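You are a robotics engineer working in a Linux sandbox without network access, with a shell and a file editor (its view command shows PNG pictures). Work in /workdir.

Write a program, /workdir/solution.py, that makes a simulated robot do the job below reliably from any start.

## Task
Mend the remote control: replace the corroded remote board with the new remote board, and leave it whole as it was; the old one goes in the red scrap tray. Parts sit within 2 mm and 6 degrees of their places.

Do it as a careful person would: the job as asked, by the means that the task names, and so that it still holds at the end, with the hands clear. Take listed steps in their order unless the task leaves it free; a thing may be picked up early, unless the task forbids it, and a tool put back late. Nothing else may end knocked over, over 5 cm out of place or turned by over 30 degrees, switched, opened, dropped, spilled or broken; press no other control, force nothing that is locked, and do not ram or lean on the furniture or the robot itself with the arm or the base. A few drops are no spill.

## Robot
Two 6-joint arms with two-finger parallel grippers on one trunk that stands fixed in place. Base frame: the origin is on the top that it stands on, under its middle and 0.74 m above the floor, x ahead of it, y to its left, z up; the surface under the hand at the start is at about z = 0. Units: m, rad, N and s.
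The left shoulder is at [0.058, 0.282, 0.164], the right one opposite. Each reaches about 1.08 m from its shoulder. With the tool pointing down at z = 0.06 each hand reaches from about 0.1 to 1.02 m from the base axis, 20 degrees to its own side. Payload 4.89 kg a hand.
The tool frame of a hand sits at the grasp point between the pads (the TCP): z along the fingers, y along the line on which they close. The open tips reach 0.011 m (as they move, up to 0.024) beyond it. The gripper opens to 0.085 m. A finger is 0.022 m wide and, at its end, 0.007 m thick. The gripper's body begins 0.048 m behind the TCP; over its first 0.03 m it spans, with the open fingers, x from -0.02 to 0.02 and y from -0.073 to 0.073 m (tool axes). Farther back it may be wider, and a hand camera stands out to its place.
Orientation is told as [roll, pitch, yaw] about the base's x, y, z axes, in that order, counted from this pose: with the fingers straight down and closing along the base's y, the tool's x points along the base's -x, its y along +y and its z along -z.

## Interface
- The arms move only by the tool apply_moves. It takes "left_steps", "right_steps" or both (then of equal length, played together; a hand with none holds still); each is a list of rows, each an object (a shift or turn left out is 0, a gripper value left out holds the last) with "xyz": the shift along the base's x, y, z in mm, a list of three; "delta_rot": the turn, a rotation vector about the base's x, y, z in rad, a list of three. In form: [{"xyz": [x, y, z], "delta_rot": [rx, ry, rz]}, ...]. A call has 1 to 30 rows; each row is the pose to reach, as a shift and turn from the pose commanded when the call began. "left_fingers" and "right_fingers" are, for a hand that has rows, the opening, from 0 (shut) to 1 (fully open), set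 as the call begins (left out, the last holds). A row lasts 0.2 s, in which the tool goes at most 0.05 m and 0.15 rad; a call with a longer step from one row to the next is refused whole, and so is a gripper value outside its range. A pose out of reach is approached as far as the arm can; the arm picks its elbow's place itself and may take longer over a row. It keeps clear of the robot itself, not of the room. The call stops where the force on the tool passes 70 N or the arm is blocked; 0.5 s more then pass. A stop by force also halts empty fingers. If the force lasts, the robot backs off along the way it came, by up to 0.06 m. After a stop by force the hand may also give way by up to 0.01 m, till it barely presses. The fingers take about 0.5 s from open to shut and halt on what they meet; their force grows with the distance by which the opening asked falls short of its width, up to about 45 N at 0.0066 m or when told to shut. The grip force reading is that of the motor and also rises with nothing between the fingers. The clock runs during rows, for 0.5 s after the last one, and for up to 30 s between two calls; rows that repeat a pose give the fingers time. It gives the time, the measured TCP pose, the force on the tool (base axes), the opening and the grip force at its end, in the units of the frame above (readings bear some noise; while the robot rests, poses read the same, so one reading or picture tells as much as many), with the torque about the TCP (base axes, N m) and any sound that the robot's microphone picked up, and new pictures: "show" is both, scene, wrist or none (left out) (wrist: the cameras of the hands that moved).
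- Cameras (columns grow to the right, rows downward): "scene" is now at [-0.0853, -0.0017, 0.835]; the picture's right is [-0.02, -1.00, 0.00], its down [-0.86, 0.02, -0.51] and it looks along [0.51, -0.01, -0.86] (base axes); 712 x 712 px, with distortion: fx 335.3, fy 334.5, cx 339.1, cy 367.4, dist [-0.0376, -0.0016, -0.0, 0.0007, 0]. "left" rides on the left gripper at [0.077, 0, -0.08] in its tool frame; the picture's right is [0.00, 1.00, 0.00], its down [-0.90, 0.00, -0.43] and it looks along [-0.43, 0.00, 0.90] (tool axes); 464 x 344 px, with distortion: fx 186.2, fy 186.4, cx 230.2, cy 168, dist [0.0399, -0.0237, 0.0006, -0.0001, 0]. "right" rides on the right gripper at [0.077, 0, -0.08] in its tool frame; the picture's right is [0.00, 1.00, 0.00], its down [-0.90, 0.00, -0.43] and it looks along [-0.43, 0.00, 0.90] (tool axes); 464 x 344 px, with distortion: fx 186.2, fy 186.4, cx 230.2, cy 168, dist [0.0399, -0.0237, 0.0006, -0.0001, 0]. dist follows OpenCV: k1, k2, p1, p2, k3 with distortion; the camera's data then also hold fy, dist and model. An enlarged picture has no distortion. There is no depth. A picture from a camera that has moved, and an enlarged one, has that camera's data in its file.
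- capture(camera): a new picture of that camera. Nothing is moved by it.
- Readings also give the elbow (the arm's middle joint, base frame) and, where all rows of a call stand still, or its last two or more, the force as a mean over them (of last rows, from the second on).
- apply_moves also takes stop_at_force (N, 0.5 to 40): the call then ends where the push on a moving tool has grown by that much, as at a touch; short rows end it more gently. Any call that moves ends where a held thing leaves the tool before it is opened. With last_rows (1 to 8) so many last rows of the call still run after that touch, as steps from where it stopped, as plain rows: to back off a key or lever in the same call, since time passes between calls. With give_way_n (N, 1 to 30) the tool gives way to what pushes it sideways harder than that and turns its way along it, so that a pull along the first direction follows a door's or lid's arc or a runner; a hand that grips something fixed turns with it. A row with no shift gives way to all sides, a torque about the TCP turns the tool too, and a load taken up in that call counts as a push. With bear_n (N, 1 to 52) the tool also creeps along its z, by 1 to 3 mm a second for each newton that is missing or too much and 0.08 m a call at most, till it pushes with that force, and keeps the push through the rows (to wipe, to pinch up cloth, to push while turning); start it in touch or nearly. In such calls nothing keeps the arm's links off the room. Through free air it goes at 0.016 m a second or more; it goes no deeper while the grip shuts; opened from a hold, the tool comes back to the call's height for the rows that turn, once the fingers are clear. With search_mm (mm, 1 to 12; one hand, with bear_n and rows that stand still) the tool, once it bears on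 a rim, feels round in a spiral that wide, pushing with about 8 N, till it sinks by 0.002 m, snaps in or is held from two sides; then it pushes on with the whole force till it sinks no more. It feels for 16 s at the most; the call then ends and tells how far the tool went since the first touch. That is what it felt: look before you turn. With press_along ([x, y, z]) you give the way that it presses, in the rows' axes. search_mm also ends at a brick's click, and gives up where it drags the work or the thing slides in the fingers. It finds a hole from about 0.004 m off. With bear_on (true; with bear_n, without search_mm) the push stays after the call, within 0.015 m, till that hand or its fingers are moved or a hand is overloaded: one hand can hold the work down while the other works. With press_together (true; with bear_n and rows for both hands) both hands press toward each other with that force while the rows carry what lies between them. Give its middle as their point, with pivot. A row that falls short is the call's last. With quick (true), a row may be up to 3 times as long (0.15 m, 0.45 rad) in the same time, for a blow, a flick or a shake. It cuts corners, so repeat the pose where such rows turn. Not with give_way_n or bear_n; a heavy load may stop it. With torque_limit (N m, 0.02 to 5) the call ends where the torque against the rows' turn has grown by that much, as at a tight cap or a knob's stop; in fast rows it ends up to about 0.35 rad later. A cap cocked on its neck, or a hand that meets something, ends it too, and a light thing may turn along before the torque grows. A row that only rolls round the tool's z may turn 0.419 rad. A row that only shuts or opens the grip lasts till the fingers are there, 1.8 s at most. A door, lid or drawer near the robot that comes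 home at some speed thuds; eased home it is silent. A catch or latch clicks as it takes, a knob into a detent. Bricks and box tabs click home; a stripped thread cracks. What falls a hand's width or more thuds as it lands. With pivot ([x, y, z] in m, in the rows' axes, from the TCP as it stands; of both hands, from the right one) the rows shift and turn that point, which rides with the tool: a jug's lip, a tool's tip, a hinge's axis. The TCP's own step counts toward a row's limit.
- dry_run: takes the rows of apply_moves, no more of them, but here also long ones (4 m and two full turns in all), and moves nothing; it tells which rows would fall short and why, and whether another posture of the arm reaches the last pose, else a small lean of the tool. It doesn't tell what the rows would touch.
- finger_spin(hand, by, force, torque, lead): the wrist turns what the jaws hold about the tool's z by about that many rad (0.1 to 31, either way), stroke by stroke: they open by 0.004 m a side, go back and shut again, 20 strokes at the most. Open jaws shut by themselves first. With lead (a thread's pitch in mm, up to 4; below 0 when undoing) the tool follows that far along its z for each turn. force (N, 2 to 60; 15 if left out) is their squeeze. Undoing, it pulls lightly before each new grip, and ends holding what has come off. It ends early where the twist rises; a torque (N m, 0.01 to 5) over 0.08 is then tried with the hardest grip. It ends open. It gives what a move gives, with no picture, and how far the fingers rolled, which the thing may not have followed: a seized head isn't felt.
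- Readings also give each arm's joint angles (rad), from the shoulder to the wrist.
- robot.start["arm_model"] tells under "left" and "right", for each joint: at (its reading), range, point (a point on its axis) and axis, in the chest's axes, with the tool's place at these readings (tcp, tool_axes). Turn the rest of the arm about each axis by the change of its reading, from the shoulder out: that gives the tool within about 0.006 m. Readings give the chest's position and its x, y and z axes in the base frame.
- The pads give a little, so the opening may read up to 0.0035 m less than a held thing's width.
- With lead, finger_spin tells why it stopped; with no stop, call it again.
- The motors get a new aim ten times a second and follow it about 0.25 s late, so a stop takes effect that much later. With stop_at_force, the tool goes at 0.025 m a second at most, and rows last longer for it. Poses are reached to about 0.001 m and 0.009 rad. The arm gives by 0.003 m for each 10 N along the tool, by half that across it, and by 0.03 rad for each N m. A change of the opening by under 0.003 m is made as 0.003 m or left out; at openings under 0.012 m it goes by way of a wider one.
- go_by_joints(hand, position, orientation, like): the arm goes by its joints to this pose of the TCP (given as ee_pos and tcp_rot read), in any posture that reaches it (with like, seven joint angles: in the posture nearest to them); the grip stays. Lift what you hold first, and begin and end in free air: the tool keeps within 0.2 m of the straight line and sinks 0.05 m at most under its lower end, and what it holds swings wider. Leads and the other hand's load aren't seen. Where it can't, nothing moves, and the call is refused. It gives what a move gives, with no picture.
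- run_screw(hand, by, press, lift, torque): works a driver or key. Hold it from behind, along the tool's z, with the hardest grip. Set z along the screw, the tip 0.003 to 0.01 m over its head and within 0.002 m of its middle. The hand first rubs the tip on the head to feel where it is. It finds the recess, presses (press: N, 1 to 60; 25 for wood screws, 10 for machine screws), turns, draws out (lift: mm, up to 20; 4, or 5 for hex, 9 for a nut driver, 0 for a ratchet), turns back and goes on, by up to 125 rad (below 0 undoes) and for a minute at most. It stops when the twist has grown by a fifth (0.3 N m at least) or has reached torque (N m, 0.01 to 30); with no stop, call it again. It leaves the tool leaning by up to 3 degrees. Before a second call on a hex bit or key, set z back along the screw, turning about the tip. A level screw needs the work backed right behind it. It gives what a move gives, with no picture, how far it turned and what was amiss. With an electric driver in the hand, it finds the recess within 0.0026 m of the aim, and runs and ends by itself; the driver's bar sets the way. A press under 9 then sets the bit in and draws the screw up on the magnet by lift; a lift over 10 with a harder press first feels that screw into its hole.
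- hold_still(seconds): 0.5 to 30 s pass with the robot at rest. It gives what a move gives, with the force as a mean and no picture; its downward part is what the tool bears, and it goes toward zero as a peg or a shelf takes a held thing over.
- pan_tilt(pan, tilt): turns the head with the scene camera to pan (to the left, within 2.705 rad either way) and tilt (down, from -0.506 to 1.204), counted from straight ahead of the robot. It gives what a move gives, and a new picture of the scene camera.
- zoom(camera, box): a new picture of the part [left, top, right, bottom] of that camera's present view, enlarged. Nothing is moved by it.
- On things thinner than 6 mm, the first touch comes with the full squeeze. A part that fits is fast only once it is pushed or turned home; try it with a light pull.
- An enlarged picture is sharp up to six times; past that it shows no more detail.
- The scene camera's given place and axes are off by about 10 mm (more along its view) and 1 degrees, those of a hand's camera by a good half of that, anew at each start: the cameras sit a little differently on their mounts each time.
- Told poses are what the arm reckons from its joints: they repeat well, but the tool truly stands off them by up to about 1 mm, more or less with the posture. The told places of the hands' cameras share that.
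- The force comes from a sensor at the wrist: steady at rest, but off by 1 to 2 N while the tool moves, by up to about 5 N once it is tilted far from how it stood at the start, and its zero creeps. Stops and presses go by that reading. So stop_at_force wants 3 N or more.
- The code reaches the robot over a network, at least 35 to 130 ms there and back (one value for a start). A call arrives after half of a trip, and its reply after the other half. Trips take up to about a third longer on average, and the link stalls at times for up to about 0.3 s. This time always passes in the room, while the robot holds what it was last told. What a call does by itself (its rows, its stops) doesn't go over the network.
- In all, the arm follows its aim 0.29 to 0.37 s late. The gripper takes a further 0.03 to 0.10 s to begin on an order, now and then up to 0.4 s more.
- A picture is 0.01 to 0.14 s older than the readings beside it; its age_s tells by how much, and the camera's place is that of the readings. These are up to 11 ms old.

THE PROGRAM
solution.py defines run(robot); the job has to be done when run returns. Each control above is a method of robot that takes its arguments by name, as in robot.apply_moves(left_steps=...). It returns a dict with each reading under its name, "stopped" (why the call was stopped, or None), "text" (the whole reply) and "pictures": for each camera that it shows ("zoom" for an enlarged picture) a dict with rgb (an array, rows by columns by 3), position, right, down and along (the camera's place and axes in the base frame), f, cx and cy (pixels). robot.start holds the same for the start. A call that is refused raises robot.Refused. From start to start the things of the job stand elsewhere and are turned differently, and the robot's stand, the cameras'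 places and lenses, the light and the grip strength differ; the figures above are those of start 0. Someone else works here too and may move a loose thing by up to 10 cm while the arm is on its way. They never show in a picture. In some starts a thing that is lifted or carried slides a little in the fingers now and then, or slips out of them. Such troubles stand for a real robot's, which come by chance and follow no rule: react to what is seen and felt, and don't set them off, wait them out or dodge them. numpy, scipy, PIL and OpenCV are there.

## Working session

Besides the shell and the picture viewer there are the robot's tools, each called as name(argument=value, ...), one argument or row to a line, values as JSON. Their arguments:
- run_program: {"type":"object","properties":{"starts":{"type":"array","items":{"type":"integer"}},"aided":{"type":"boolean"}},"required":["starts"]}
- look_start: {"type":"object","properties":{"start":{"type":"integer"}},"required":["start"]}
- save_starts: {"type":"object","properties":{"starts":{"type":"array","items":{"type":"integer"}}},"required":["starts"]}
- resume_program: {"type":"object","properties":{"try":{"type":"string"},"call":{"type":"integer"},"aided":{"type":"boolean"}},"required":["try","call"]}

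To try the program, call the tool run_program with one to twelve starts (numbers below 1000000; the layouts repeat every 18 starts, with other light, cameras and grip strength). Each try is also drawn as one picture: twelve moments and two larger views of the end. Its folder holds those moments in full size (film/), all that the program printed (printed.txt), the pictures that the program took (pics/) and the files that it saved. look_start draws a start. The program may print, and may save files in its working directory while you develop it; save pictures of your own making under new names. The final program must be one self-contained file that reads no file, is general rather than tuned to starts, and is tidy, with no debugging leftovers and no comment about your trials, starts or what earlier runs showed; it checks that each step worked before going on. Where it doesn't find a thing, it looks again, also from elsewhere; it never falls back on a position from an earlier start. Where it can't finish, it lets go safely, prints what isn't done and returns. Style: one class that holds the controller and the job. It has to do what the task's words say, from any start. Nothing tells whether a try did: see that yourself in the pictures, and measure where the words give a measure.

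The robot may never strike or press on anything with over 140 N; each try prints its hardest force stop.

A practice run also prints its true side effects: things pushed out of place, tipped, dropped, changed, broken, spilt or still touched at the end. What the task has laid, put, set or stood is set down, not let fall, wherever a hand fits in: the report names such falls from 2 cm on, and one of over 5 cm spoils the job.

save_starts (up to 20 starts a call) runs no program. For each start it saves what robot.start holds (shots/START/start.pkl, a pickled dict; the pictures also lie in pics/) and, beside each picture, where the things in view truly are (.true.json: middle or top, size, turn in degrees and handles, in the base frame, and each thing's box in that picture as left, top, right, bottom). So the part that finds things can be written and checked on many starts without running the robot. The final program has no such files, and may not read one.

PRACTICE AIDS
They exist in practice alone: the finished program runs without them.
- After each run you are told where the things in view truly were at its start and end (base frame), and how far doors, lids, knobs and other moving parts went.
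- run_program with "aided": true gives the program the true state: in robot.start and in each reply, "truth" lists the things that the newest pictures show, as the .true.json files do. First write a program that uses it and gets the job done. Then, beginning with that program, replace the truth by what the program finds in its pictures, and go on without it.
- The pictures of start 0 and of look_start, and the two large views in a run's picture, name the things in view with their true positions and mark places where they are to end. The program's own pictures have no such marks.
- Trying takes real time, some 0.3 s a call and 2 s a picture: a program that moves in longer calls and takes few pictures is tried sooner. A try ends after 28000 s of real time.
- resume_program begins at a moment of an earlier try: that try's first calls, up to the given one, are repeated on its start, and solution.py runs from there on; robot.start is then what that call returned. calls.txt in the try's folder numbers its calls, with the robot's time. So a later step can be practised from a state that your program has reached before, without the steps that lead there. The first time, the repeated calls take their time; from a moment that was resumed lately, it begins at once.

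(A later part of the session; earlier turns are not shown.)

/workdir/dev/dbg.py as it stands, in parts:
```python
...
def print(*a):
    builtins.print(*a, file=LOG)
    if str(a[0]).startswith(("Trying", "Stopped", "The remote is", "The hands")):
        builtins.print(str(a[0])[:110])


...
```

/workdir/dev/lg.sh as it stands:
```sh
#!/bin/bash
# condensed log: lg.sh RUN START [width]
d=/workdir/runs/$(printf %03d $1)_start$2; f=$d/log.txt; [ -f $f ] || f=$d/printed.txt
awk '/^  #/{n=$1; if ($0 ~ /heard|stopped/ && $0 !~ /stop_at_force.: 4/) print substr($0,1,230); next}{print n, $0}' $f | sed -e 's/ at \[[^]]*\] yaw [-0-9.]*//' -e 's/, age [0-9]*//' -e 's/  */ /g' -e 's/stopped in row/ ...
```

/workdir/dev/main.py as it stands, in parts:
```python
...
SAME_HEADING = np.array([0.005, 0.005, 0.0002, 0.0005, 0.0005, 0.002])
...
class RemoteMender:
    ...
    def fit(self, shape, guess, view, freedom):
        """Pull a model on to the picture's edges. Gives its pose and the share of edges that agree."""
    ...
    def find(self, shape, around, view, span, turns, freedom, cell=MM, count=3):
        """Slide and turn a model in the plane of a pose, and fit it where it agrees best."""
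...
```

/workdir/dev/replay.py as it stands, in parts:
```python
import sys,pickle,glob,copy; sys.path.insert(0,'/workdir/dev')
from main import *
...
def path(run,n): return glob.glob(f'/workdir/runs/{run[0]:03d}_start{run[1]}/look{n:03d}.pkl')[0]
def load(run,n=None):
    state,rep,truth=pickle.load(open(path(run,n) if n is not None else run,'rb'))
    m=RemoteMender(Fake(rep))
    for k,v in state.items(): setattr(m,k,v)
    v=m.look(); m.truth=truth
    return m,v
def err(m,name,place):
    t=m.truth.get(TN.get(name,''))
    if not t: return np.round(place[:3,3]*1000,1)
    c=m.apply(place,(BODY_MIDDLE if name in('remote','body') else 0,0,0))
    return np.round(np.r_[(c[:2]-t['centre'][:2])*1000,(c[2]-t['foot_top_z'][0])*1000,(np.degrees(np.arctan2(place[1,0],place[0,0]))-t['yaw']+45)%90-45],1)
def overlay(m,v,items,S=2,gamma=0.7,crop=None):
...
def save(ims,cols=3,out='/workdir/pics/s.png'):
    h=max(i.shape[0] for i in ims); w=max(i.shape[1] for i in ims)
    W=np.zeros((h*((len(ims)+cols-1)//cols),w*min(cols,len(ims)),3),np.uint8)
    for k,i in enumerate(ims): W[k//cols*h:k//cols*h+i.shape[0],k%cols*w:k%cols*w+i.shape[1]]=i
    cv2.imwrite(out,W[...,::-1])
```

run_program(
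  starts=[18,19,20,21,22,24,25,27,29,30,31,33],
  aided=true,
)

```text
start 18: the program ran to its end; ended at 525 s after 315 calls; force stops 0; side effects: none; picture: runs/066_start18/film.png
truly, at the start (base frame, m): remote body middle [0.224, 0.053, 0.02], turned -93.0 degrees; new remote board middle [0.362, -0.109, 0.016], turned -91.0 degrees; rubber keypad middle [0.225, 0.073, 0.032], turned -93.0 degrees; face plate middle [0.225, 0.073, 0.026], turned -93.0 degrees; red scrap tray top [0.335, 0.116, 0.011], turned -8.0 degrees; remote control leaflet middle [0.573, 0.038, 0.133], turned -91.0 degrees; scrap tray middle [0.335, 0.116, 0.016], turned 172.0 degrees
truly, at the end (base frame, m): remote body middle [0.222, 0.053, 0.02], turned -93.0 degrees; new remote board middle [0.223, 0.072, 0.026], turned -93.0 degrees; rubber keypad middle [0.356, 0.126, 0.018], turned -97.0 degrees; face plate middle [0.212, -0.122, 0.013], turned -91.0 degrees; corroded remote board middle [0.336, 0.115, 0.012], turned -98.0 degrees; red scrap tray top [0.335, 0.116, 0.011], turned -8.0 degrees; blue t-shirt middle [0.454, 0.701, 0.046], its own corners (two of the hem, then the upper outer ends) [[0.411, 0.603, 0.002], [0.43, 0.635, 0.001], [0.494, 0.605, 0.03], [0.479, 0.605, 0.004]], the middle of its top edge [0.475, 0.76, 0.079], 13% lying open
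<remote 6cm #9> <remote 10cm #51> <scrap tray 8cm #176> <new board 4cm #200> [short of its seat.] <body 6cm #268> [cannot find the keypad.]

start 19: the program ran to its end; ended at 584 s after 330 calls; force stops 0; side effects: none; picture: runs/066_start19/film.png
truly, at the start (base frame, m): remote body middle [0.338, 0.059, 0.02], turned -130.0 degrees; new remote board middle [0.386, -0.205, 0.016], turned -98.0 degrees; rubber keypad middle [0.351, 0.074, 0.032], turned -130.0 degrees; face plate middle [0.351, 0.074, 0.026], turned -130.0 degrees; red scrap tray top [0.381, 0.22, 0.011], turned 82.0 degrees; remote control leaflet middle [0.625, 0.015, 0.133], turned -90.0 degrees; scrap tray middle [0.381, 0.22, 0.016], turned -98.0 degrees
truly, at the end (base frame, m): remote body middle [0.339, 0.059, 0.02], turned -131.0 degrees; new remote board middle [0.351, 0.074, 0.026], turned -131.0 degrees; rubber keypad middle [0.351, 0.074, 0.032], turned -131.0 degrees; face plate middle [0.352, 0.074, 0.026], turned -131.0 degrees; corroded remote board middle [0.381, 0.22, 0.012], turned -8.0 degrees; red scrap tray top [0.381, 0.22, 0.011], turned 82.0 degrees; blue t-shirt middle [0.504, 0.651, 0.046], its own corners (two of the hem, then the upper outer ends) [[0.461, 0.553, 0.002], [0.48, 0.585, 0.001], [0.544, 0.555, 0.03], [0.529, 0.555, 0.004]], the middle of its top edge [0.525, 0.71, 0.079], 13% lying open; scrap tray middle [0.381, 0.22, 0.016], turned -98.0 degrees
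<new board 6cm #9> <remote 4cm #9> <remote 10cm #47> <body 4cm #84> <body 4cm #143> <scrap tray 6cm #143> <new board 6cm #190> <keypad 5cm #231> <body 6cm #252> <face plate 7cm #281> [in the scrap tray.]

start 20: the program ran to its end; ended at 551 s after 315 calls; force stops 0; side effects: none; picture: runs/066_start20/film.png
truly, at the start (base frame, m): remote body middle [0.237, 0.111, 0.02], turned -45.0 degrees; new remote board middle [0.338, -0.135, 0.016], turned -87.0 degrees; rubber keypad middle [0.223, 0.126, 0.032], turned -45.0 degrees; face plate middle [0.223, 0.126, 0.026], turned -45.0 degrees; red scrap tray top [0.252, 0.281, 0.011], turned 93.0 degrees; remote control leaflet middle [0.516, 0.052, 0.133], turned -88.0 degrees; blue t-shirt middle [0.404, 0.701, 0.046], its own corners (two of the hem, then the upper outer ends) [[0.361, 0.603, 0.002], [0.38, 0.635, 0.001], [0.444, 0.605, 0.03], [0.429, 0.605, 0.004]], the middle of its top edge [0.425, 0.76, 0.079], 13% lying open; job board middle [0.253, 0.071, 0.008], turned -87.0 degrees; scrap tray middle [0.252, 0.281, 0.016], turned -87.0 degrees
truly, at the end (base frame, m): remote body middle [0.236, 0.11, 0.02], turned -45.0 degrees; new remote board middle [0.222, 0.124, 0.026], turned -45.0 degrees; rubber keypad middle [0.222, 0.124, 0.032], turned -45.0 degrees; face plate middle [0.222, 0.124, 0.026], turned -44.0 degrees; corroded remote board middle [0.259, 0.282, 0.012], turned 2.0 degrees; red scrap tray top [0.252, 0.281, 0.011], turned 93.0 degrees; blue t-shirt middle [0.404, 0.701, 0.046], its own corners (two of the hem, then the upper outer ends) [[0.361, 0.603, 0.002], [0.38, 0.635, 0.001], [0.444, 0.605, 0.03], [0.429, 0.605, 0.004]], the middle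 of its top edge [0.425, 0.76, 0.079], 13% lying open; scrap tray middle [0.252, 0.281, 0.016], turned -87.0 degrees
<new board 6cm #10> <remote 7cm #10> <remote 5cm #46> <body 3cm #84> <scrap tray 9cm #131> <body 3cm #197> <keypad 6cm #219> <body 5cm #276> [in the scrap tray.]

start 21: the program ran to its end; ended at 1325 s after 881 calls; force stops 0; side effects: none; picture: runs/066_start21/film.png
truly, at the start (base frame, m): remote body middle [0.297, -0.048, 0.02], turned -70.0 degrees; new remote board middle [0.428, -0.211, 0.016], turned -88.0 degrees; rubber keypad middle [0.29, -0.03, 0.032], turned -70.0 degrees; face plate middle [0.29, -0.03, 0.026], turned -70.0 degrees; red scrap tray top [0.345, 0.206, 0.011], turned 92.0 degrees; remote control leaflet middle [0.608, 0.041, 0.133], turned -91.0 degrees; scrap tray middle [0.345, 0.206, 0.016], turned -88.0 degrees; job board middle [0.344, -0.005, 0.008], turned -88.0 degrees
truly, at the end (base frame, m): remote body middle [0.295, -0.049, 0.02], turned -71.0 degrees; new remote board middle [0.288, -0.031, 0.026], turned -71.0 degrees; rubber keypad middle [0.354, -0.215, 0.02], turned -87.0 degrees; face plate middle [0.278, -0.233, 0.013], turned -88.0 degrees; corroded remote board middle [0.345, 0.206, 0.012], turned 2.0 degrees; red scrap tray top [0.345, 0.206, 0.011], turned 92.0 degrees; blue t-shirt middle [0.503, 0.652, 0.046], its own corners (two of the hem, then the upper outer ends) [[0.461, 0.553, 0.002], [0.479, 0.585, 0.001], [0.543, 0.555, 0.03], [0.529, 0.555, 0.004]], the middle of its top edge [0.525, 0.71, 0.079], 13% lying open; scrap tray middle [0.345, 0.206, 0.016], turned -88.0 degrees
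<new board 9cm #10> <remote 7cm #10> <remote 9cm #56> <body 4cm #97> <body 8cm #151> <scrap tray 9cm #151> <scrap tray 3cm #178> [short of its seat.] <body 8cm #250> [short of its seat.] <body 4cm #273> [something on its way.] <body 9cm #299> [something on its way.] [be pushed clear first.] [hand cannot reach there.] [hand cannot reach there.] [hand cannot reach there.] <body 8cm #447> [hand cannot reach there.] <body 7cm #486> [something on its way.] <body 7cm #510> [short of its seat.] <body 9cm #526> [hand cannot reach there.] [hand cannot reach there.] [hand cannot reach there.] <body 10cm #737> [short of its seat.] [short of its seat.] <body 10cm #768> [short of its seat.] <body 8cm #794> [short of its seat.] [sit in its place.] [hand cannot reach there.] [fit the new board.]

start 22: the program ran to its end; ended at 538 s after 328 calls; force stops 0; side effects: none; picture: runs/066_start22/film.png
truly, at the start (base frame, m): remote body middle [0.238, 0.082, 0.02], turned -91.0 degrees; new remote board middle [0.378, -0.075, 0.016], turned -87.0 degrees; rubber keypad middle [0.238, 0.102, 0.032], turned -91.0 degrees; face plate middle [0.238, 0.102, 0.026], turned -91.0 degrees; red scrap tray top [0.291, 0.341, 0.011], turned 93.0 degrees; remote control leaflet middle [0.573, 0.079, 0.133], turned -91.0 degrees; job board middle [0.292, 0.13, 0.008], turned -87.0 degrees; scrap tray middle [0.291, 0.341, 0.016], turned -87.0 degrees; blue t-shirt middle [0.454, 0.751, 0.046], its own corners (two of the hem, then the upper outer ends) [[0.411, 0.653, 0.002], [0.43, 0.685, 0.001], [0.494, 0.655, 0.03], [0.479, 0.655, 0.004]], the middle of its top edge [0.475, 0.81, 0.079], 13% lying open
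truly, at the end (base frame, m): remote body middle [0.24, 0.083, 0.02], turned -91.0 degrees; new remote board middle [0.24, 0.103, 0.026], turned -91.0 degrees; rubber keypad middle [0.24, 0.103, 0.032], turned -91.0 degrees; face plate middle [0.24, 0.103, 0.026], turned -91.0 degrees; corroded remote board middle [0.297, 0.34, 0.012], turned 3.0 degrees; red scrap tray top [0.291, 0.341, 0.011], turned 93.0 degrees; scrap tray middle [0.291, 0.341, 0.016], turned -87.0 degrees; remote control leaflet middle [0.573, 0.079, 0.133], turned -91.0 degrees; blue t-shirt middle [0.454, 0.751, 0.046], its own corners (two of the hem, then the upper outer ends) [[0.411, 0.653, 0.002], [0.43, 0.685, 0.001], [0.494, 0.655, 0.03], [0.479, 0.655, 0.004]], the middle of its top edge [0.475, 0.81, 0.079], 13% lying open
<remote 5cm #47> <body 9cm #88> <body 9cm #148> <new board 8cm #190> <body 10cm #209> <keypad 4cm #230> <body 4cm #251> <face plate 6cm #276> [in the scrap tray.]

start 24: the program ran to its end; ended at 589 s after 338 calls; force stops 0; side effects: none; picture: runs/066_start24/film.png
truly, at the start (base frame, m): remote body middle [0.332, -0.004, 0.02], turned -103.0 degrees; new remote board middle [0.406, -0.196, 0.016], turned -90.0 degrees; rubber keypad middle [0.337, 0.016, 0.032], turned -103.0 degrees; face plate middle [0.337, 0.016, 0.026], turned -103.0 degrees; red scrap tray top [0.342, 0.224, 0.011], turned 90.0 degrees; remote control leaflet middle [0.598, 0.077, 0.133], turned -85.0 degrees; scrap tray middle [0.342, 0.224, 0.016], turned -90.0 degrees; blue t-shirt middle [0.504, 0.651, 0.046], its own corners (two of the hem, then the upper outer ends) [[0.461, 0.553, 0.002], [0.48, 0.585, 0.001], [0.544, 0.555, 0.03],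 [0.529, 0.555, 0.004]], the middle of its top edge [0.525, 0.71, 0.079], 13% lying open; job board middle [0.332, 0.014, 0.008], turned -90.0 degrees
truly, at the end (base frame, m): remote body middle [0.333, -0.004, 0.02], turned -103.0 degrees; new remote board middle [0.338, 0.015, 0.026], turned -103.0 degrees; rubber keypad middle [0.338, 0.015, 0.032], turned -103.0 degrees; face plate middle [0.337, 0.015, 0.026], turned -103.0 degrees; corroded remote board middle [0.343, 0.225, 0.012], turned 0.0 degrees; red scrap tray top [0.342, 0.224, 0.011], turned 90.0 degrees; blue t-shirt middle [0.504, 0.651, 0.046], its own corners (two of the hem, then the upper outer ends) [[0.461, 0.553, 0.002], [0.48, 0.585, 0.001], [0.544, 0.555, 0.03], [0.529, 0.555, 0.004]], the middle of its top edge [0.525, 0.71, 0.079], 13% lying open; scrap tray middle [0.342, 0.224, 0.016], turned -90.0 degrees; remote control leaflet middle [0.598, 0.077, 0.133], turned -85.0 degrees
<remote 6cm #9> <remote 10cm #48> <body 6cm #110> <body 4cm #159> <scrap tray 7cm #159> <keypad 3cm #245> <body 9cm #266> [in the scrap tray.]

start 25: the program ran to its end; ended at 703 s after 396 calls; force stops 0; side effects: none; picture: runs/066_start25/film.png
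truly, at the start (base frame, m): remote body middle [0.284, 0.037, 0.02], turned -124.0 degrees; new remote board middle [0.364, -0.142, 0.016], turned -92.0 degrees; rubber keypad middle [0.295, 0.054, 0.032], turned -124.0 degrees; face plate middle [0.295, 0.054, 0.026], turned -124.0 degrees; red scrap tray top [0.31, 0.28, 0.011], turned 88.0 degrees; remote control leaflet middle [0.544, -0.043, 0.133], turned -92.0 degrees; scrap tray middle [0.31, 0.28, 0.016], turned -92.0 degrees; blue t-shirt middle [0.454, 0.701, 0.046], its own corners (two of the hem, then the upper outer ends) [[0.411, 0.603, 0.002], [0.43, 0.635, 0.001], [0.494, 0.605, 0.03], [0.479, 0.605, 0.004]], the middle of its top edge [0.475, 0.76, 0.079], 13% lying open; job board middle [0.295, 0.07, 0.008], turned -92.0 degrees
truly, at the end (base frame, m): remote body middle [0.285, 0.036, 0.02], turned -123.0 degrees; new remote board middle [0.296, 0.052, 0.026], turned -123.0 degrees; rubber keypad middle [0.295, 0.052, 0.032], turned -123.0 degrees; face plate middle [0.296, 0.053, 0.026], turned -124.0 degrees; corroded remote board middle [0.311, 0.28, 0.012], turned -2.0 degrees; red scrap tray top [0.31, 0.28, 0.011], turned 88.0 degrees; scrap tray middle [0.31, 0.28, 0.016], turned -92.0 degrees; blue t-shirt middle [0.454, 0.701, 0.046], its own corners (two of the hem, then the upper outer ends) [[0.411, 0.603, 0.002], [0.43, 0.635, 0.001], [0.494, 0.605, 0.03], [0.479, 0.605, 0.004]], the middle of its top edge [0.475, 0.76, 0.079], 13% lying open
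<new board 7cm #10> <remote 7cm #10> <body 7cm #86> [up with the keypad.] <scrap tray 7cm #159> <scrap tray 9cm #182> <new board 8cm #210> <keypad 10cm #251> [sit in its place.] <body 5cm #314> <face plate 8cm #335> [in the scrap tray.]

start 27: the program ran to its end; ended at 598 s after 357 calls; force stops 0; side effects: none; picture: runs/066_start27/film.png
truly, at the start (base frame, m): remote body middle [0.305, 0.049, 0.02], turned -116.0 degrees; new remote board middle [0.423, -0.212, 0.016], turned -90.0 degrees; rubber keypad middle [0.314, 0.067, 0.032], turned -116.0 degrees; face plate middle [0.314, 0.067, 0.026], turned -116.0 degrees; red scrap tray top [0.356, 0.208, 0.011], turned 90.0 degrees; remote control leaflet middle [0.619, 0.057, 0.133], turned -89.0 degrees; job board middle [0.347, -0.002, 0.008], turned -90.0 degrees; blue t-shirt middle [0.504, 0.651, 0.046], its own corners (two of the hem, then the upper outer ends) [[0.461, 0.553, 0.002], [0.48, 0.585, 0.001], [0.544, 0.555, 0.03], [0.529, 0.555, 0.004]], the middle of its top edge [0.525, 0.71, 0.079], 13% lying open
truly, at the end (base frame, m): remote body middle [0.304, 0.048, 0.02], turned -116.0 degrees; new remote board middle [0.313, 0.066, 0.026], turned -116.0 degrees; rubber keypad middle [0.312, 0.066, 0.032], turned -116.0 degrees; face plate middle [0.313, 0.066, 0.026], turned -116.0 degrees; corroded remote board middle [0.356, 0.208, 0.012], turned 0.0 degrees; red scrap tray top [0.356, 0.208, 0.011], turned 90.0 degrees; blue t-shirt middle [0.504, 0.651, 0.046], its own corners (two of the hem, then the upper outer ends) [[0.461, 0.553, 0.002], [0.48, 0.585, 0.001], [0.544, 0.555, 0.03], [0.529, 0.555, 0.004]], the middle of its top edge [0.525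, 0.71, 0.079], 13% lying open; scrap tray middle [0.356, 0.208, 0.016], turned -90.0 degrees
<new board 4cm #10> <remote 7cm #10> <body 10cm #81> <body 4cm #134> <scrap tray 4cm #134> <scrap tray 3cm #155> <new board 8cm #178> <keypad 4cm #215> <face plate 5cm #255> <body 8cm #281> [short of its seat.] <body 10cm #309> [in the scrap tray.]

start 29: the program ran to its end; ended at 521 s after 318 calls; force stops 0; side effects: none; picture: runs/066_start29/film.png
truly, at the start (base frame, m): remote body middle [0.296, -0.051, 0.02], turned -83.0 degrees; new remote board middle [0.422, -0.211, 0.016], turned -90.0 degrees; rubber keypad middle [0.294, -0.031, 0.032], turned -83.0 degrees; face plate middle [0.294, -0.031, 0.026], turned -83.0 degrees; red scrap tray top [0.356, 0.208, 0.011], turned 90.0 degrees; remote control leaflet middle [0.61, -0.07, 0.133], turned -88.0 degrees; scrap tray middle [0.356, 0.208, 0.016], turned -90.0 degrees; job board middle [0.347, -0.002, 0.008], turned -90.0 degrees
truly, at the end (base frame, m): remote body middle [0.297, -0.05, 0.02], turned -83.0 degrees; new remote board middle [0.295, -0.03, 0.026], turned -83.0 degrees; rubber keypad middle [0.295, -0.03, 0.032], turned -83.0 degrees; face plate middle [0.295, -0.03, 0.026], turned -83.0 degrees; corroded remote board middle [0.356, 0.208, 0.012], turned 0.0 degrees; red scrap tray top [0.356, 0.208, 0.011], turned 90.0 degrees; blue t-shirt middle [0.503, 0.652, 0.046], its own corners (two of the hem, then the upper outer ends) [[0.461, 0.553, 0.002], [0.479, 0.585, 0.001], [0.543, 0.555, 0.03], [0.529, 0.555, 0.004]], the middle of its top edge [0.525, 0.71, 0.079], 13% lying open; scrap tray middle [0.356, 0.208, 0.016], turned -90.0 degrees
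<new board 5cm #10> <remote 7cm #10> <body 5cm #90> <scrap tray 7cm #140> <scrap tray 9cm #167> <keypad 10cm #229> <face plate 4cm #265> [in the scrap tray.]

start 30: the program ran to its end; ended at 611 s after 379 calls; force stops 0; side effects: none; picture: runs/066_start30/film.png
truly, at the start (base frame, m): remote body middle [0.335, -0.053, 0.02], turned -66.0 degrees; new remote board middle [0.442, -0.197, 0.016], turned -85.0 degrees; rubber keypad middle [0.326, -0.035, 0.032], turned -66.0 degrees; face plate middle [0.326, -0.035, 0.026], turned -66.0 degrees; red scrap tray top [0.344, 0.216, 0.011], turned 95.0 degrees; remote control leaflet middle [0.62, 0.07, 0.133], turned -91.0 degrees; scrap tray middle [0.344, 0.216, 0.016], turned -85.0 degrees; job board middle [0.35, 0.006, 0.008], turned -85.0 degrees
truly, at the end (base frame, m): remote body middle [0.332, -0.054, 0.02], turned -66.0 degrees; new remote board middle [0.413, -0.01, 0.019], turned -86.0 degrees; rubber keypad middle [0.412, -0.011, 0.025], turned -87.0 degrees; face plate middle [0.413, -0.01, 0.013], turned -86.0 degrees; corroded remote board middle [0.344, 0.217, 0.012], turned 4.0 degrees; red scrap tray top [0.344, 0.216, 0.011], turned 95.0 degrees; blue t-shirt middle [0.504, 0.651, 0.046], its own corners (two of the hem, then the upper outer ends) [[0.461, 0.553, 0.002], [0.48, 0.585, 0.001], [0.544, 0.555, 0.03], [0.529, 0.555, 0.004]], the middle of its top edge [0.525, 0.71, 0.079], 13% lying open; scrap tray middle [0.344, 0.216, 0.016], turned -85.0 degrees
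<remote 6cm #9> <body 6cm #144> <scrap tray 5cm #144> <new board 3cm #191> [sit in its place.] [sit in its place.] <keypad 9cm #316> [cannot find the keypad.]

start 31: the program ran to its end; ended at 607 s after 371 calls; force stops 0; side effects: none; picture: runs/066_start31/film.png
truly, at the start (base frame, m): remote body middle [0.264, 0.095, 0.02], turned -46.0 degrees; new remote board middle [0.317, -0.149, 0.016], turned -92.0 degrees; rubber keypad middle [0.25, 0.109, 0.032], turned -46.0 degrees; face plate middle [0.25, 0.109, 0.026], turned -46.0 degrees; red scrap tray top [0.265, 0.273, 0.011], turned 88.0 degrees; remote control leaflet middle [0.506, 0.125, 0.133], turned -91.0 degrees; scrap tray middle [0.265, 0.273, 0.016], turned -92.0 degrees; blue t-shirt middle [0.404, 0.701, 0.046], its own corners (two of the hem, then the upper outer ends) [[0.361, 0.603, 0.002], [0.38, 0.635, 0.001], [0.444, 0.605, 0.03], [0.429, 0.605, 0.004]], the middle of its top edge [0.425, 0.76, 0.079], 13% lying open
truly, at the end (base frame, m): remote body middle [0.263, 0.095, 0.02], turned -45.0 degrees; new remote board middle [0.249, 0.109, 0.026], turned -45.0 degrees; rubber keypad middle [0.249, 0.109, 0.032], turned -45.0 degrees; face plate middle [0.249, 0.109, 0.026], turned -45.0 degrees; corroded remote board middle [0.265, 0.273, 0.012], turned -2.0 degrees; red scrap tray top [0.265, 0.273, 0.011], turned 88.0 degrees; remote control leaflet middle [0.554, 0.151, 0.133], turned -90.0 degrees; scrap tray middle [0.265, 0.273, 0.016], turned -92.0 degrees
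<remote 5cm #45> <body 7cm #94> <body 9cm #146> <scrap tray 6cm #146> <scrap tray 10cm #171> <new board 6cm #203> <body 10cm #224> <keypad 8cm #270> <face plate 6cm #312> <body 4cm #336> [in the scrap tray.]

start 33: the program ran to its end; ended at 513 s after 328 calls; force stops 0; side effects: none; picture: runs/066_start33/film.png
truly, at the start (base frame, m): remote body middle [0.324, 0.004, 0.02], turned -123.0 degrees; new remote board middle [0.405, -0.195, 0.016], turned -95.0 degrees; rubber keypad middle [0.334, 0.02, 0.032], turned -123.0 degrees; face plate middle [0.334, 0.02, 0.026], turned -123.0 degrees; red scrap tray top [0.376, 0.229, 0.011], turned 85.0 degrees; remote control leaflet middle [0.617, 0.009, 0.133], turned -93.0 degrees; scrap tray middle [0.376, 0.229, 0.016], turned -95.0 degrees; job board middle [0.348, 0.02, 0.008], turned -95.0 degrees
truly, at the end (base frame, m): remote body middle [0.324, 0.003, 0.02], turned -123.0 degrees; new remote board middle [0.335, 0.02, 0.026], turned -123.0 degrees; rubber keypad middle [0.335, 0.02, 0.032], turned -123.0 degrees; face plate middle [0.334, 0.02, 0.026], turned -123.0 degrees; corroded remote board middle [0.376, 0.228, 0.012], turned -5.0 degrees; red scrap tray top [0.376, 0.229, 0.011], turned 85.0 degrees; blue t-shirt middle [0.504, 0.651, 0.046], its own corners (two of the hem, then the upper outer ends) [[0.461, 0.553, 0.002], [0.48, 0.585, 0.001], [0.544, 0.555, 0.03], [0.529, 0.555, 0.004]], the middle of its top edge [0.525, 0.71, 0.079], 13% lying open; scrap tray middle [0.376, 0.229, 0.016], turned -95.0 degrees
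<remote 8cm #9> <body 8cm #89> <new board 7cm #189> <face plate 10cm #270> [in the scrap tray.]
```

```bash
cd /workdir; dev/lg.sh 66 30 150 | sed -n '/SHIFT ..body/,$p' | head -64
```

```text
#144 SHIFT ['body', 'old board'] 0.064 -0.33
#144 SHIFT ['scrap tray'] 0.051 -0.07
#144 ===== put the old board in the scrap tray
#148 REJECT [0.33, 0.24, 0.23] scrap tray tilt 0.0 | ERR xy [-39.6 -1.8] z -0.3 yaw -0.9 (tilt 0)
#148 ACCEPT [1.0, 0.5, 0.33, 0.23] scrap tray tilt 0.0 | ERR xy [-3. 0.8] z -0.8 yaw -0.8 (tilt 0)
#151 ACCEPT [1.0, 0.23, 0.23] scrap tray tilt 0.0 | ERR xy [-2.1 1.2] z -0.4 yaw -0.8 (tilt 0)
#154 REJECT [0.17, 0.14, 0.12, 0.25] old board tilt 17.7 | ERR xy [83.6 29.5] z 4.5 yaw -20.1 (tilt 0)
#154 ACCEPT [0.48, 0.45, 0.26, 0.25] old board tilt 0.7 | ERR xy [-1. 0.6] z -1.0 yaw -0.4 (tilt 0)
#157 ACCEPT [0.85, 0.27, 0.26] old board tilt 0.5 | ERR xy [-0.9 0.8] z -1.1 yaw -0.9 (tilt 0)
#160 ACCEPT [0.85, 0.27, 0.23] old board tilt 0.7 | ERR xy [-0.9 0.7] z -0.9 yaw -0.9 (tilt 0)
#165 ACCEPT [0.87, 0.31, 0.27] old board tilt 0.5 | ERR xy [-1.3 0.6] z -0.6 yaw -0.9 (tilt 0)
#173 HOLD [ 0.2 -0.1 20.4 0.8 -9.6 5.7] old board tilt 0.4 | ERR xy [-1.3 0.5] z -1.5 yaw 0.1 (tilt 0)
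#175 HOLD [ 1.7 0.9 14.8 -55.4 -219.6 6.1] old board tilt 12.6 | ERR xy [-3.2 0.3] z 4.6 yaw -1.2 (tilt 0)
#175 ACCEPT [0.98, 0.66, 0.21] scrap tray tilt 0.0 | ERR xy [-2.4 0.8] z -0.5 yaw -0.8 (tilt 0)
#180 HOLD [ 0.9 0.9 20.5 0.9 -9.1 7. ] old board tilt 12.5 | ERR xy [-2.8 -0.2] z 13.4 yaw -0.3 (tilt 13)
#187 ACCEPT [0.96, 0.48, 0.25] scrap tray tilt 0.0 | ERR xy [-3.3 1.3] z -0.4 yaw -0.9 (tilt 0)
#191 ACCEPT [0.77, 0.57, 0.26, 0.78] old board tilt 0.2 | ERR xy [-2.6 0.3] z -1.5 yaw 0.2 (tilt 0)
#191 SHIFT ['new board'] 0.031 -0.09
#191 ===== fit the new board
#195 REJECT [0.52, 0.31, 0.29] body tilt 0.0 | ERR xy [78.3 22. ] z -0.2 yaw -19.2 (tilt 0)
#199 ACCEPT [1.0, 0.3, 0.25] new board tilt 0.5 | ERR xy [-1.1 -0.1] z -0.9 yaw -0.8 (tilt 0)
#204 ACCEPT [0.99, 0.3, 0.29] new board tilt 0.6 | ERR xy [-1.1 -0.2] z -1.0 yaw -0.8 (tilt 0)
#208 HOLD [-0.2 0. 19.2 15.5 -3.4 3.6] new board tilt 1.0 | ERR xy [-1.2 -0.4] z -1.1 yaw -0.8 (tilt 1)
#214 HOLD [ 0.2 -0.2 19.1 22.8 -7.2 8.1] new board tilt 0.3 | ERR xy [-0.8 -0.4] z -1.0 yaw -0.4 (tilt 0)
#217 HOLD [-0. 0.2 19.2 18.7 -5.4 3.2] new board tilt 0.2 | ERR xy [-1.1 0.2] z -0.2 yaw -0.8 (tilt 1)
#217 ACCEPT [0.62, 0.42, 0.23] body tilt 0.0 | ERR xy [78.4 22.9] z -0.3 yaw -20.0 (tilt 0)
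#220 HOLD [ 0.1 -0.3 19. 18.8 -3.5 4.7] new board tilt 0.2 | ERR xy [-1.4 0. ] z -0.2 yaw -0.3 (tilt 1)
#220 ACCEPT [0.47, 0.46, 0.11] body tilt 0.0 | ERR xy [78.2 21.8] z -0.3 yaw -20.0 (tilt 0)
#223 HOLD [-0. -0.1 19.2 22.2 -5.8 6.5] new board tilt 0.2 | ERR xy [-1. -0.3] z -0.7 yaw -0.9 (tilt 1)
#234 ACCEPT [0.85, 0.29, 0.28] new board tilt 1.1 | ERR xy [-1.2 -0. ] z -2.3 yaw -0.8 (tilt 0)
#234 ACCEPT [0.51, 0.51, 0.28] body tilt 0.0 | ERR xy [79.5 22.1] z -0.2 yaw -20.1 (tilt 0)
#234 Trying again to fit the new board: the new board does not sit in its place.
#238 REJECT [0.48, 0.48, 0.28] body tilt 0.0 | ERR xy [78.2 21.8] z -0.2 yaw -19.9 (tilt 0)
#242 ACCEPT [0.94, 0.29, 0.29] new board tilt 1.3 | ERR xy [-1.1 0.2] z -2.2 yaw -0.8 (tilt 0)
#247 ACCEPT [0.93, 0.29, 0.28] new board tilt 1.1 | ERR xy [-1.3 -0.4] z -2.3 yaw -0.8 (tilt 0)
#252 HOLD [ -0.2 -0.1 24. 2.8 -17.1 1.1] new board tilt 0.9 | ERR xy [-0.8 -0.4] z -1.4 yaw -0.8 (tilt 0)
#255 HOLD [ 0.1 0.1 24. -0.3 -17.2 1.2] new board tilt 0.2 | ERR xy [-0.7 0.4] z -0.4 yaw -0.4 (tilt 1)
#255 ACCEPT [0.59, 0.27, 0.15] body tilt 0.0 | ERR xy [81.8 22. ] z -0.2 yaw -20.1 (tilt 0)
#258 HOLD [ -0.3 -0.1 24. 7. -16.7 3.8] new board tilt 0.3 | ERR xy [-0.9 -0.8] z -0.2 yaw -0.5 (tilt 1)
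#266 ACCEPT [0.88, 0.28, 0.28] new board tilt 1.1 | ERR xy [-0.5 -0.1] z -2.3 yaw 0.1 (tilt 0)
#266 ACCEPT [0.49, 0.28, 0.14] body tilt 0.0 | ERR xy [82. 22.1] z -0.2 yaw -20.9 (tilt 0)
#266 Trying again to fit the new board: the new board does not sit in its place.
#270 REJECT [0.49, 0.3, 0.18] body tilt 0.0 | ERR xy [81.7 22.2] z -0.2 yaw -20.9 (tilt 0)
#274 ACCEPT [0.88, 0.28, 0.28] new board tilt 1.1 | ERR xy [-0.6 -0.2] z -2.3 yaw 0.1 (tilt 0)
#283 ACCEPT [0.88, 0.29, 0.28] new board tilt 1.3 | ERR xy [-0.6 -0.6] z -2.5 yaw 0.1 (tilt 0)
#293 HOLD [ 0.8 -0. 24.2 4.3 -11.4 3.9] new board tilt 0.8 | ERR xy [-1.4 0.2] z -0.8 yaw -0.3 (tilt 0)
#295 HOLD [ 0.9 -0.1 23.6 -3.2 -10.5 2.3] new board tilt 0.3 | ERR xy [-0.5 -0.2] z 0.2 yaw -0.7 (tilt 1)
#295 REJECT [0.36, 0.15, 0.08] body tilt 0.0 | ERR xy [82. 22.9] z -0.2 yaw -20.9 (tilt 0)
#297 HOLD [ 0.6 0.1 24.2 -3.8 -14. 1.3] new board tilt 0.4 | ERR xy [-0.7 -0.6] z -0.6 yaw -0.6 (tilt 1)
#297 ACCEPT [0.71, 0.23, 0.21] body tilt 0.0 | ERR xy [81.3 23.9] z -0.3 yaw -21.0 (tilt 0)
#299 HOLD [ 1.3 -0.3 23.8 -2.6 -10.9 3.9] new board tilt 0.2 | ERR xy [-1.4 0.3] z -0.2 yaw -0.2 (tilt 1)
#299 REJECT [0.43, 0.18, 0.09] body tilt 0.0 | ERR xy [81.7 23.1] z -0.2 yaw -21.0 (tilt 0)
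#301 HOLD [ 1. 0.3 23.9 -4.8 -12.5 1.9] new board tilt 0.0 | ERR xy [-1.1 0. ] z -0.4 yaw -0.1 (tilt 1)
#301 ACCEPT [0.72, 0.24, 0.21] body tilt 0.0 | ERR xy [81.3 24.1] z -0.2 yaw -20.9 (tilt 0)
#304 HOLD [ 0.7 -0. 24. 1.7 -11.1 4.6] new board tilt 0.4 | ERR xy [-1.1 0.1] z -0.5 yaw -0.8 (tilt 1)
#316 ACCEPT [0.85, 0.29, 0.28] new board tilt 0.9 | ERR xy [-0.8 0.4] z -1.7 yaw -0.7 (tilt 0)
#316 ACCEPT [0.46, 0.27, 0.15] body tilt 0.0 | ERR xy [81.4 23. ] z -0.2 yaw -20.9 (tilt 0)
#316 SHIFT ['keypad'] 0.088 0.34
#316 ===== fit the keypad
#320 REJECT [0.48, 0.28, 0.28] body tilt 0.0 | ERR xy [79.9 22.8] z -0.2 yaw -20.8 (tilt 0)
#324 REJECT [0.06, 0.06, 0.03, 0.06] keypad tilt 0.0 | ERR xy [-65.2 33.4] z 0.6 yaw 13.2 (tilt 0)
#324 ACCEPT [0.95, 0.17, 0.16, 0.15] keypad tilt 0.5 | ERR xy [-0.7 0.4] z -0.4 yaw -0.8 (tilt 0)
#326 ACCEPT [0.99, 0.18, 0.16] keypad tilt 0.3 | ERR xy [-1. 0.2] z -0.1 yaw -0.8 (tilt 0)
#330 ACCEPT [0.92, 0.25, 0.19] keypad tilt 0.4 | ERR xy [-1.1 0.4] z 0.1 yaw -0.7 (tilt 0)
```

```bash
cd /workdir; dev/lg.sh 66 18 150 | sed -n '/fit the new/,$p' | head -50; python3 - <<'EOF'
import pickle,glob
last=None
for f in sorted(glob.glob('/workdir/runs/066_start31/look*.pkl')):
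    t=pickle.load(open(f,'rb'))[2].get('remote control leaflet',{}).get('centre')
    if t!=last: print(f,t); last=t
EOF
```

```text
#200 ===== fit the new board
#204 ACCEPT [1.0, 0.5, 0.48] body tilt 0.0 | ERR xy [-1.1 0.4] z -0.2 yaw -0.2 (tilt 0)
#208 ACCEPT [1.0, 0.3, 0.25] new board tilt 1.0 | ERR xy [-0.9 -0.5] z -1.0 yaw -0.5 (tilt 0)
#213 ACCEPT [1.0, 0.3, 0.29] new board tilt 0.8 | ERR xy [-1.1 -0.5] z -1.0 yaw -0.4 (tilt 0)
#217 HOLD [ -0.2 -0.1 19.7 -12.8 -18. -1.1] new board tilt 1.0 | ERR xy [-1.1 -0.6] z -1.3 yaw -0.4 (tilt 1)
#221 HOLD [ -0.2 -0.1 19.8 0.4 -11.3 4.8] new board tilt 0.9 | ERR xy [-0.3 -0.5] z 0.3 yaw -0.5 (tilt 1)
#221 ACCEPT [0.52, 0.31, 0.28] body tilt 0.0 | ERR xy [-3.8 0.5] z -0.2 yaw -0.2 (tilt 0)
#224 HOLD [ -0.2 -0.4 19.6 3.1 -12.8 4. ] new board tilt 0.2 | ERR xy [-1.2 0.3] z -0.6 yaw -0.5 (tilt 1)
#231 Trying again to fit the new board: the new board stopped short of its seat.
#233 HOLD [ -0.1 -0.3 19.8 3.9 -20.8 5.4] new board tilt 0.5 | ERR xy [-1. -0.3] z -0.4 yaw -0.1 (tilt 0)
#235 HOLD [ -0.4 -0.3 19.8 4. -19.4 4.5] new board tilt 0.2 | ERR xy [-1.1 -0.5] z -0.8 yaw -0.1 (tilt 0)
#235 ACCEPT [1.0, 0.33, 0.2] body tilt 0.0 | ERR xy [-1.2 -0.8] z -0.2 yaw -0.2 (tilt 0)
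#238 HOLD [ -0.4 -0.3 19.6 4.7 -19.6 5.1] new board tilt 0.3 | ERR xy [-0.8 -0.6] z 0.1 yaw -0.1 (tilt 1)
#247 ACCEPT [1.0, 0.3, 0.29] new board tilt 0.6 | ERR xy [-0.9 0.5] z -1.0 yaw -0.1 (tilt 0)
#247 ACCEPT [1.0, 0.48, 0.3] body tilt 0.0 | ERR xy [-0.9 -0.7] z -0.2 yaw -0.2 (tilt 0)
#247 ===== fit the keypad
#251 ACCEPT [1.0, 0.51, 0.3] body tilt 0.0 | ERR xy [-1. -0.5] z -0.2 yaw -0.1 (tilt 0)
#255 ACCEPT [0.99, 0.2, 0.17] keypad tilt 0.4 | ERR xy [-0.8 -0.7] z 0.0 yaw -0.2 (tilt 0)
#260 ACCEPT [0.94, 0.25, 0.2] keypad tilt 0.2 | ERR xy [-0.5 -0.3] z 0.1 yaw -0.2 (tilt 0)
#266 HOLD [ 7.5 -0.4 20.9 11.6 6.9 5. ] keypad tilt 0.4 | ERR xy [-1.2 -0.9] z 1.3 yaw -0.8 (tilt 0)
#268 SHIFT ['body', 'new board'] 0.058 0.26
#270 HOLD [ 7.8 -0.5 21.1 13.3 8.9 5. ] keypad tilt 0.4 | ERR xy [-0.8 0.3] z 0.8 yaw -0.3 (tilt 0)
#272 HOLD [ 8.2 -0.4 21.7 11.3 -4.9 3.9] keypad tilt 0.6 | ERR xy [-0.7 -0.3] z 0.5 yaw -0.3 (tilt 1)
#272 REJECT [0.23, 0.17, 0.06] body tilt 0.0 | ERR xy [ 7.1 -51.3] z -0.3 yaw 9.9 (tilt 0)
#272 REJECT [0.44, 0.44, 0.42, 0.38] body tilt 0.3 | ERR xy [ -4.5 -80.6] z 1.1 yaw 0.1 (tilt 0)
#274 HOLD [ 7.8 -0.3 21.8 9.4 -5.2 6.5] keypad tilt 0.0 | ERR xy [-0.7 0.4] z 0.5 yaw -0.4 (tilt 1)
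#274 REJECT [0.2, 0.17, 0.14] body tilt 0.0 | ERR xy [ 4.7 -23.3] z -0.3 yaw 4.9 (tilt 0)
#274 REJECT [0.44, 0.42, 0.42, 0.37] body tilt 0.0 | ERR xy [ -1.3 -33.3] z -3.9 yaw -0.1 (tilt 0)
#276 HOLD [ 9.1 -0. 23.5 6.7 -50.1 4.6] keypad tilt 3.1 | ERR xy [-1.2 0.6] z 6.6 yaw -0.4 (tilt 4)
#276 ACCEPT [0.86, 0.77, 0.67, 0.47] body tilt 0.2 | ERR xy [130.1 53.8] z 0.3 yaw -4.6 (tilt 0)
#278 NOHOLD [ 9.1 -0. 23.5 6.7 -50.1 4.6] keypad tilt 0.2 | ERR xy [0.1 0.8] z 3.4 yaw -0.6 (tilt 2)
#278 REJECT [0.44, 0.36, 0.07] body tilt 0.0 | ERR xy [102.1 58.8] z -0.3 yaw -4.9 (tilt 0)
#278 ACCEPT [0.6, 0.53, 0.33, 0.24] body tilt 0.3 | ERR xy [122.2 55.8] z -17.8 yaw -5.0 (tilt 0)
#280 HOLD [ 7.5 -0.1 24. 1.8 -62.3 6.7] keypad tilt 1.0 | ERR xy [-0.8 -0.6] z 3.4 yaw -0.1 (tilt 2)
#280 ACCEPT [0.66, 0.28, 0.14] body tilt 0.0 | ERR xy [130.4 52.8] z -0.3 yaw -4.7 (tilt 0)
#282 HOLD [ 7.4 -0.1 24.1 -0. -63.8 4.6] keypad tilt 0.4 | ERR xy [-1.1 -0.6] z 1.8 yaw -0.6 (tilt 1)
#282 REJECT [0.42, 0.07, 0.07] body tilt 0.0 | ERR xy [129.8 54. ] z -0.3 yaw -4.7 (tilt 0)
#284 HOLD [ 7.4 -0.4 23.8 3.7 -63. 6.9] keypad tilt 0.3 | ERR xy [-0.7 -0.2] z 1.9 yaw -0.7 (tilt 1)
#284 REJECT [0.46, 0.42, 0.09] body tilt 0.0 | ERR xy [132.9 53.1] z -0.3 yaw -5.0 (tilt 0)
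#284 REJECT [0.45, 0.4, 0.4, 0.39] body tilt 0.6 | ERR xy [80.3 62.9] z -8.9 yaw -4.7 (tilt 0)
#286 HOLD [ 7.2 -0. 23.7 -1.3 -62.4 5.5] keypad tilt 0.2 | ERR xy [-0.9 -0.8] z 1.7 yaw -0.6 (tilt 1)
#286 ACCEPT [0.6, 0.27, 0.14] body tilt 0.0 | ERR xy [131. 52.8] z -0.3 yaw -4.7 (tilt 0)
#289 HOLD [ 7.5 -0.1 23.9 -0.6 -64.9 6.1] keypad tilt 0.1 | ERR xy [-0.4 -0.7] z 1.4 yaw -0.6 (tilt 1)
#297 REJECT [0.33, 0.27, 0.21, 0.26] keypad tilt 5.1 | ERR xy [-0.7 -0.8] z 2.7 yaw -0.5 (tilt 0)
#297 REJECT [0.21, 0.19, 0.16, 0.12] keypad tilt 1.1 | ERR xy [-37.6 2.6] z 19.8 yaw -0.6 (tilt 0)
#300 REJECT [0.34, 0.22, 0.21, 0.33] keypad tilt 30.4 | ERR xy [-2.6 -1. ] z -0.2 yaw -0.6 (tilt 0)
#300 REJECT [0.19, 0.17, 0.16, 0.15] keypad tilt 0.4 | ERR xy [-51. -51.1] z 15.1 yaw -0.3 (tilt 0)
#302 ACCEPT [0.5, 0.33, 0.28, 0.28] keypad tilt 0.3 | ERR xy [-134.5 -54.6] z 10.4 yaw 4.1 (tilt 0)
#304 REJECT [0.46, 0.24, 0.22, 0.34] keypad tilt 1.6 | ERR xy [-134.1 -53.9] z 10.3 yaw 3.9 (tilt 0)
#304 REJECT [0.24, 0.24, 0.21, 0.18] keypad tilt 1.6 | ERR xy [-134.1 -53.9] z 10.3 yaw 3.9 (tilt 0)
/workdir/runs/066_start31/look011.pkl [0.506, 0.125, 0.133]
/workdir/runs/066_start31/look230.pkl [0.554, 0.151, 0.133]
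```

```bash
cd /workdir; sed -n '/#222 /,/#231 /p' runs/066_start31/log.txt | cut -c1-200; cat > /tmp/a.py <<'EOF'
import sys; sys.path.insert(0,'/workdir/dev')
from replay import *
m,v=load((66,18),221)
k=m.places['body']; sh=m.shapes['body']
for p,q in m.find(sh,k,v,(0.018,0.004),[0],SAME_HEADING): print(q,err(m,'body',p))
bad=m.find(sh,k,v,(0.018,0.004),[0],SAME_HEADING)[0][0]
p,q=m.fit(sh,k,v,SAME_HEADING); print('direct',q,err(m,'body',p))
ims=[overlay(m,v,[('body',bad)],S=3,gamma=0.6,crop=(150,40,310,320)),overlay(m,v,[('body',p)],S=3,gamma=0.6,crop=(150,40,310,320))]
for n in (226,228,230):
    try:
        m,v=load((66,31),n); ims.append(overlay(m,v,[],S=1,gamma=1))
    except Exception as e: print(n,e)
save(ims,4)
EOF
python3 /tmp/a.py
```

```text
  #222 362s l n1 [0.3171, -0.1493, 0.0693] [-0.002, 0.0, -1.602] F[-0.2, 0.0, -0.9] w0.0381 g16.7 {'show': 'wrist'} 
 HOLD [  0.5   0.1  18.6 -28.4 -14.3   2.2] new board at [ 317.2 -148.8   50.7] yaw -91.9 tilt 1.7 | ERR xy [0.2 0.2] z 0.7 yaw 0.1 (tilt 2, age 0)
  #223 dry_run 
  #224 367s l n17 [0.4601, 0.0705, 0.0691] [-0.023, 0.005, -0.548] F[-1.3, -0.1, 0.1] w0.036 g17.0  
SHIFT ['body'] 0.099 0.28
  #225 368s l n11 [0.3794, 0.0738, 0.0693] [-0.023, 0.004, -0.428] F[0.3, 0.1, -0.3] w0.0341 g0.0  ['stopped in row 5 (left hand): the held thing left the tool; the comman']
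  #226 369s l n1 [0.3793, 0.0739, 0.0692] [-0.023, 0.007, -0.428] F[-0.2, 0.3, -0.1] w0.0341 g0.1  
Trying again to fit the new board: the new board slipped out of the fingers.
  #227 370s l n3 [0.3791, 0.0738, 0.0801] [-0.023, 0.007, -0.428] F[-0.1, 0.1, -0.4] w0.0341 g0.0  
  #228 372s l n5 [0.2704, 0.0794, 0.0795] [0.0, -0.002, -0.272] F[0.4, 0.1, -0.4] w0.0853 g0.1 {'left_fingers': 1.0} 
  #229 373s l n3 [0.2695, 0.0793, 0.07] [0.0, 0.0, -0.263] F[0.0, 0.2, 0.3] w0.0853 g0.0 {'stop_at_force': 7} 
  #230 374s l n1 [0.2695, 0.0793, 0.0701] [0.0, 0.0, -0.265] F[0.1, -0.1, 0.2] w0.0853 g0.0 {'show': 'wrist'} 
 REJECT [0.1, 0.09, 0.07] body at [247.4 112.5   7.3] yaw -20.7 tilt 0.0 | ERR xy [ 3.1 10.4] z 0.3 yaw 24.3 (tilt 0, age 0)
  #231 375s l n3 [0.2696, 0.0789, 0.0804] [0.0, 0.0, -0.265] F[-0.2, 0.5, -0.7] w0.0853 g0.0  
0.5196969696969698 [-3.8  0.5 -0.2 -0.2]
0.3115942028985507 [ -4.5 -13.5  -0.2  -0.2]
0.27664576802507834 [-3.4  6.5 -0.2 -0.2]
direct 1.0 [-0.7  0.3 -0.2 -0.2]
226 list index out of range
228 list index out of range
```

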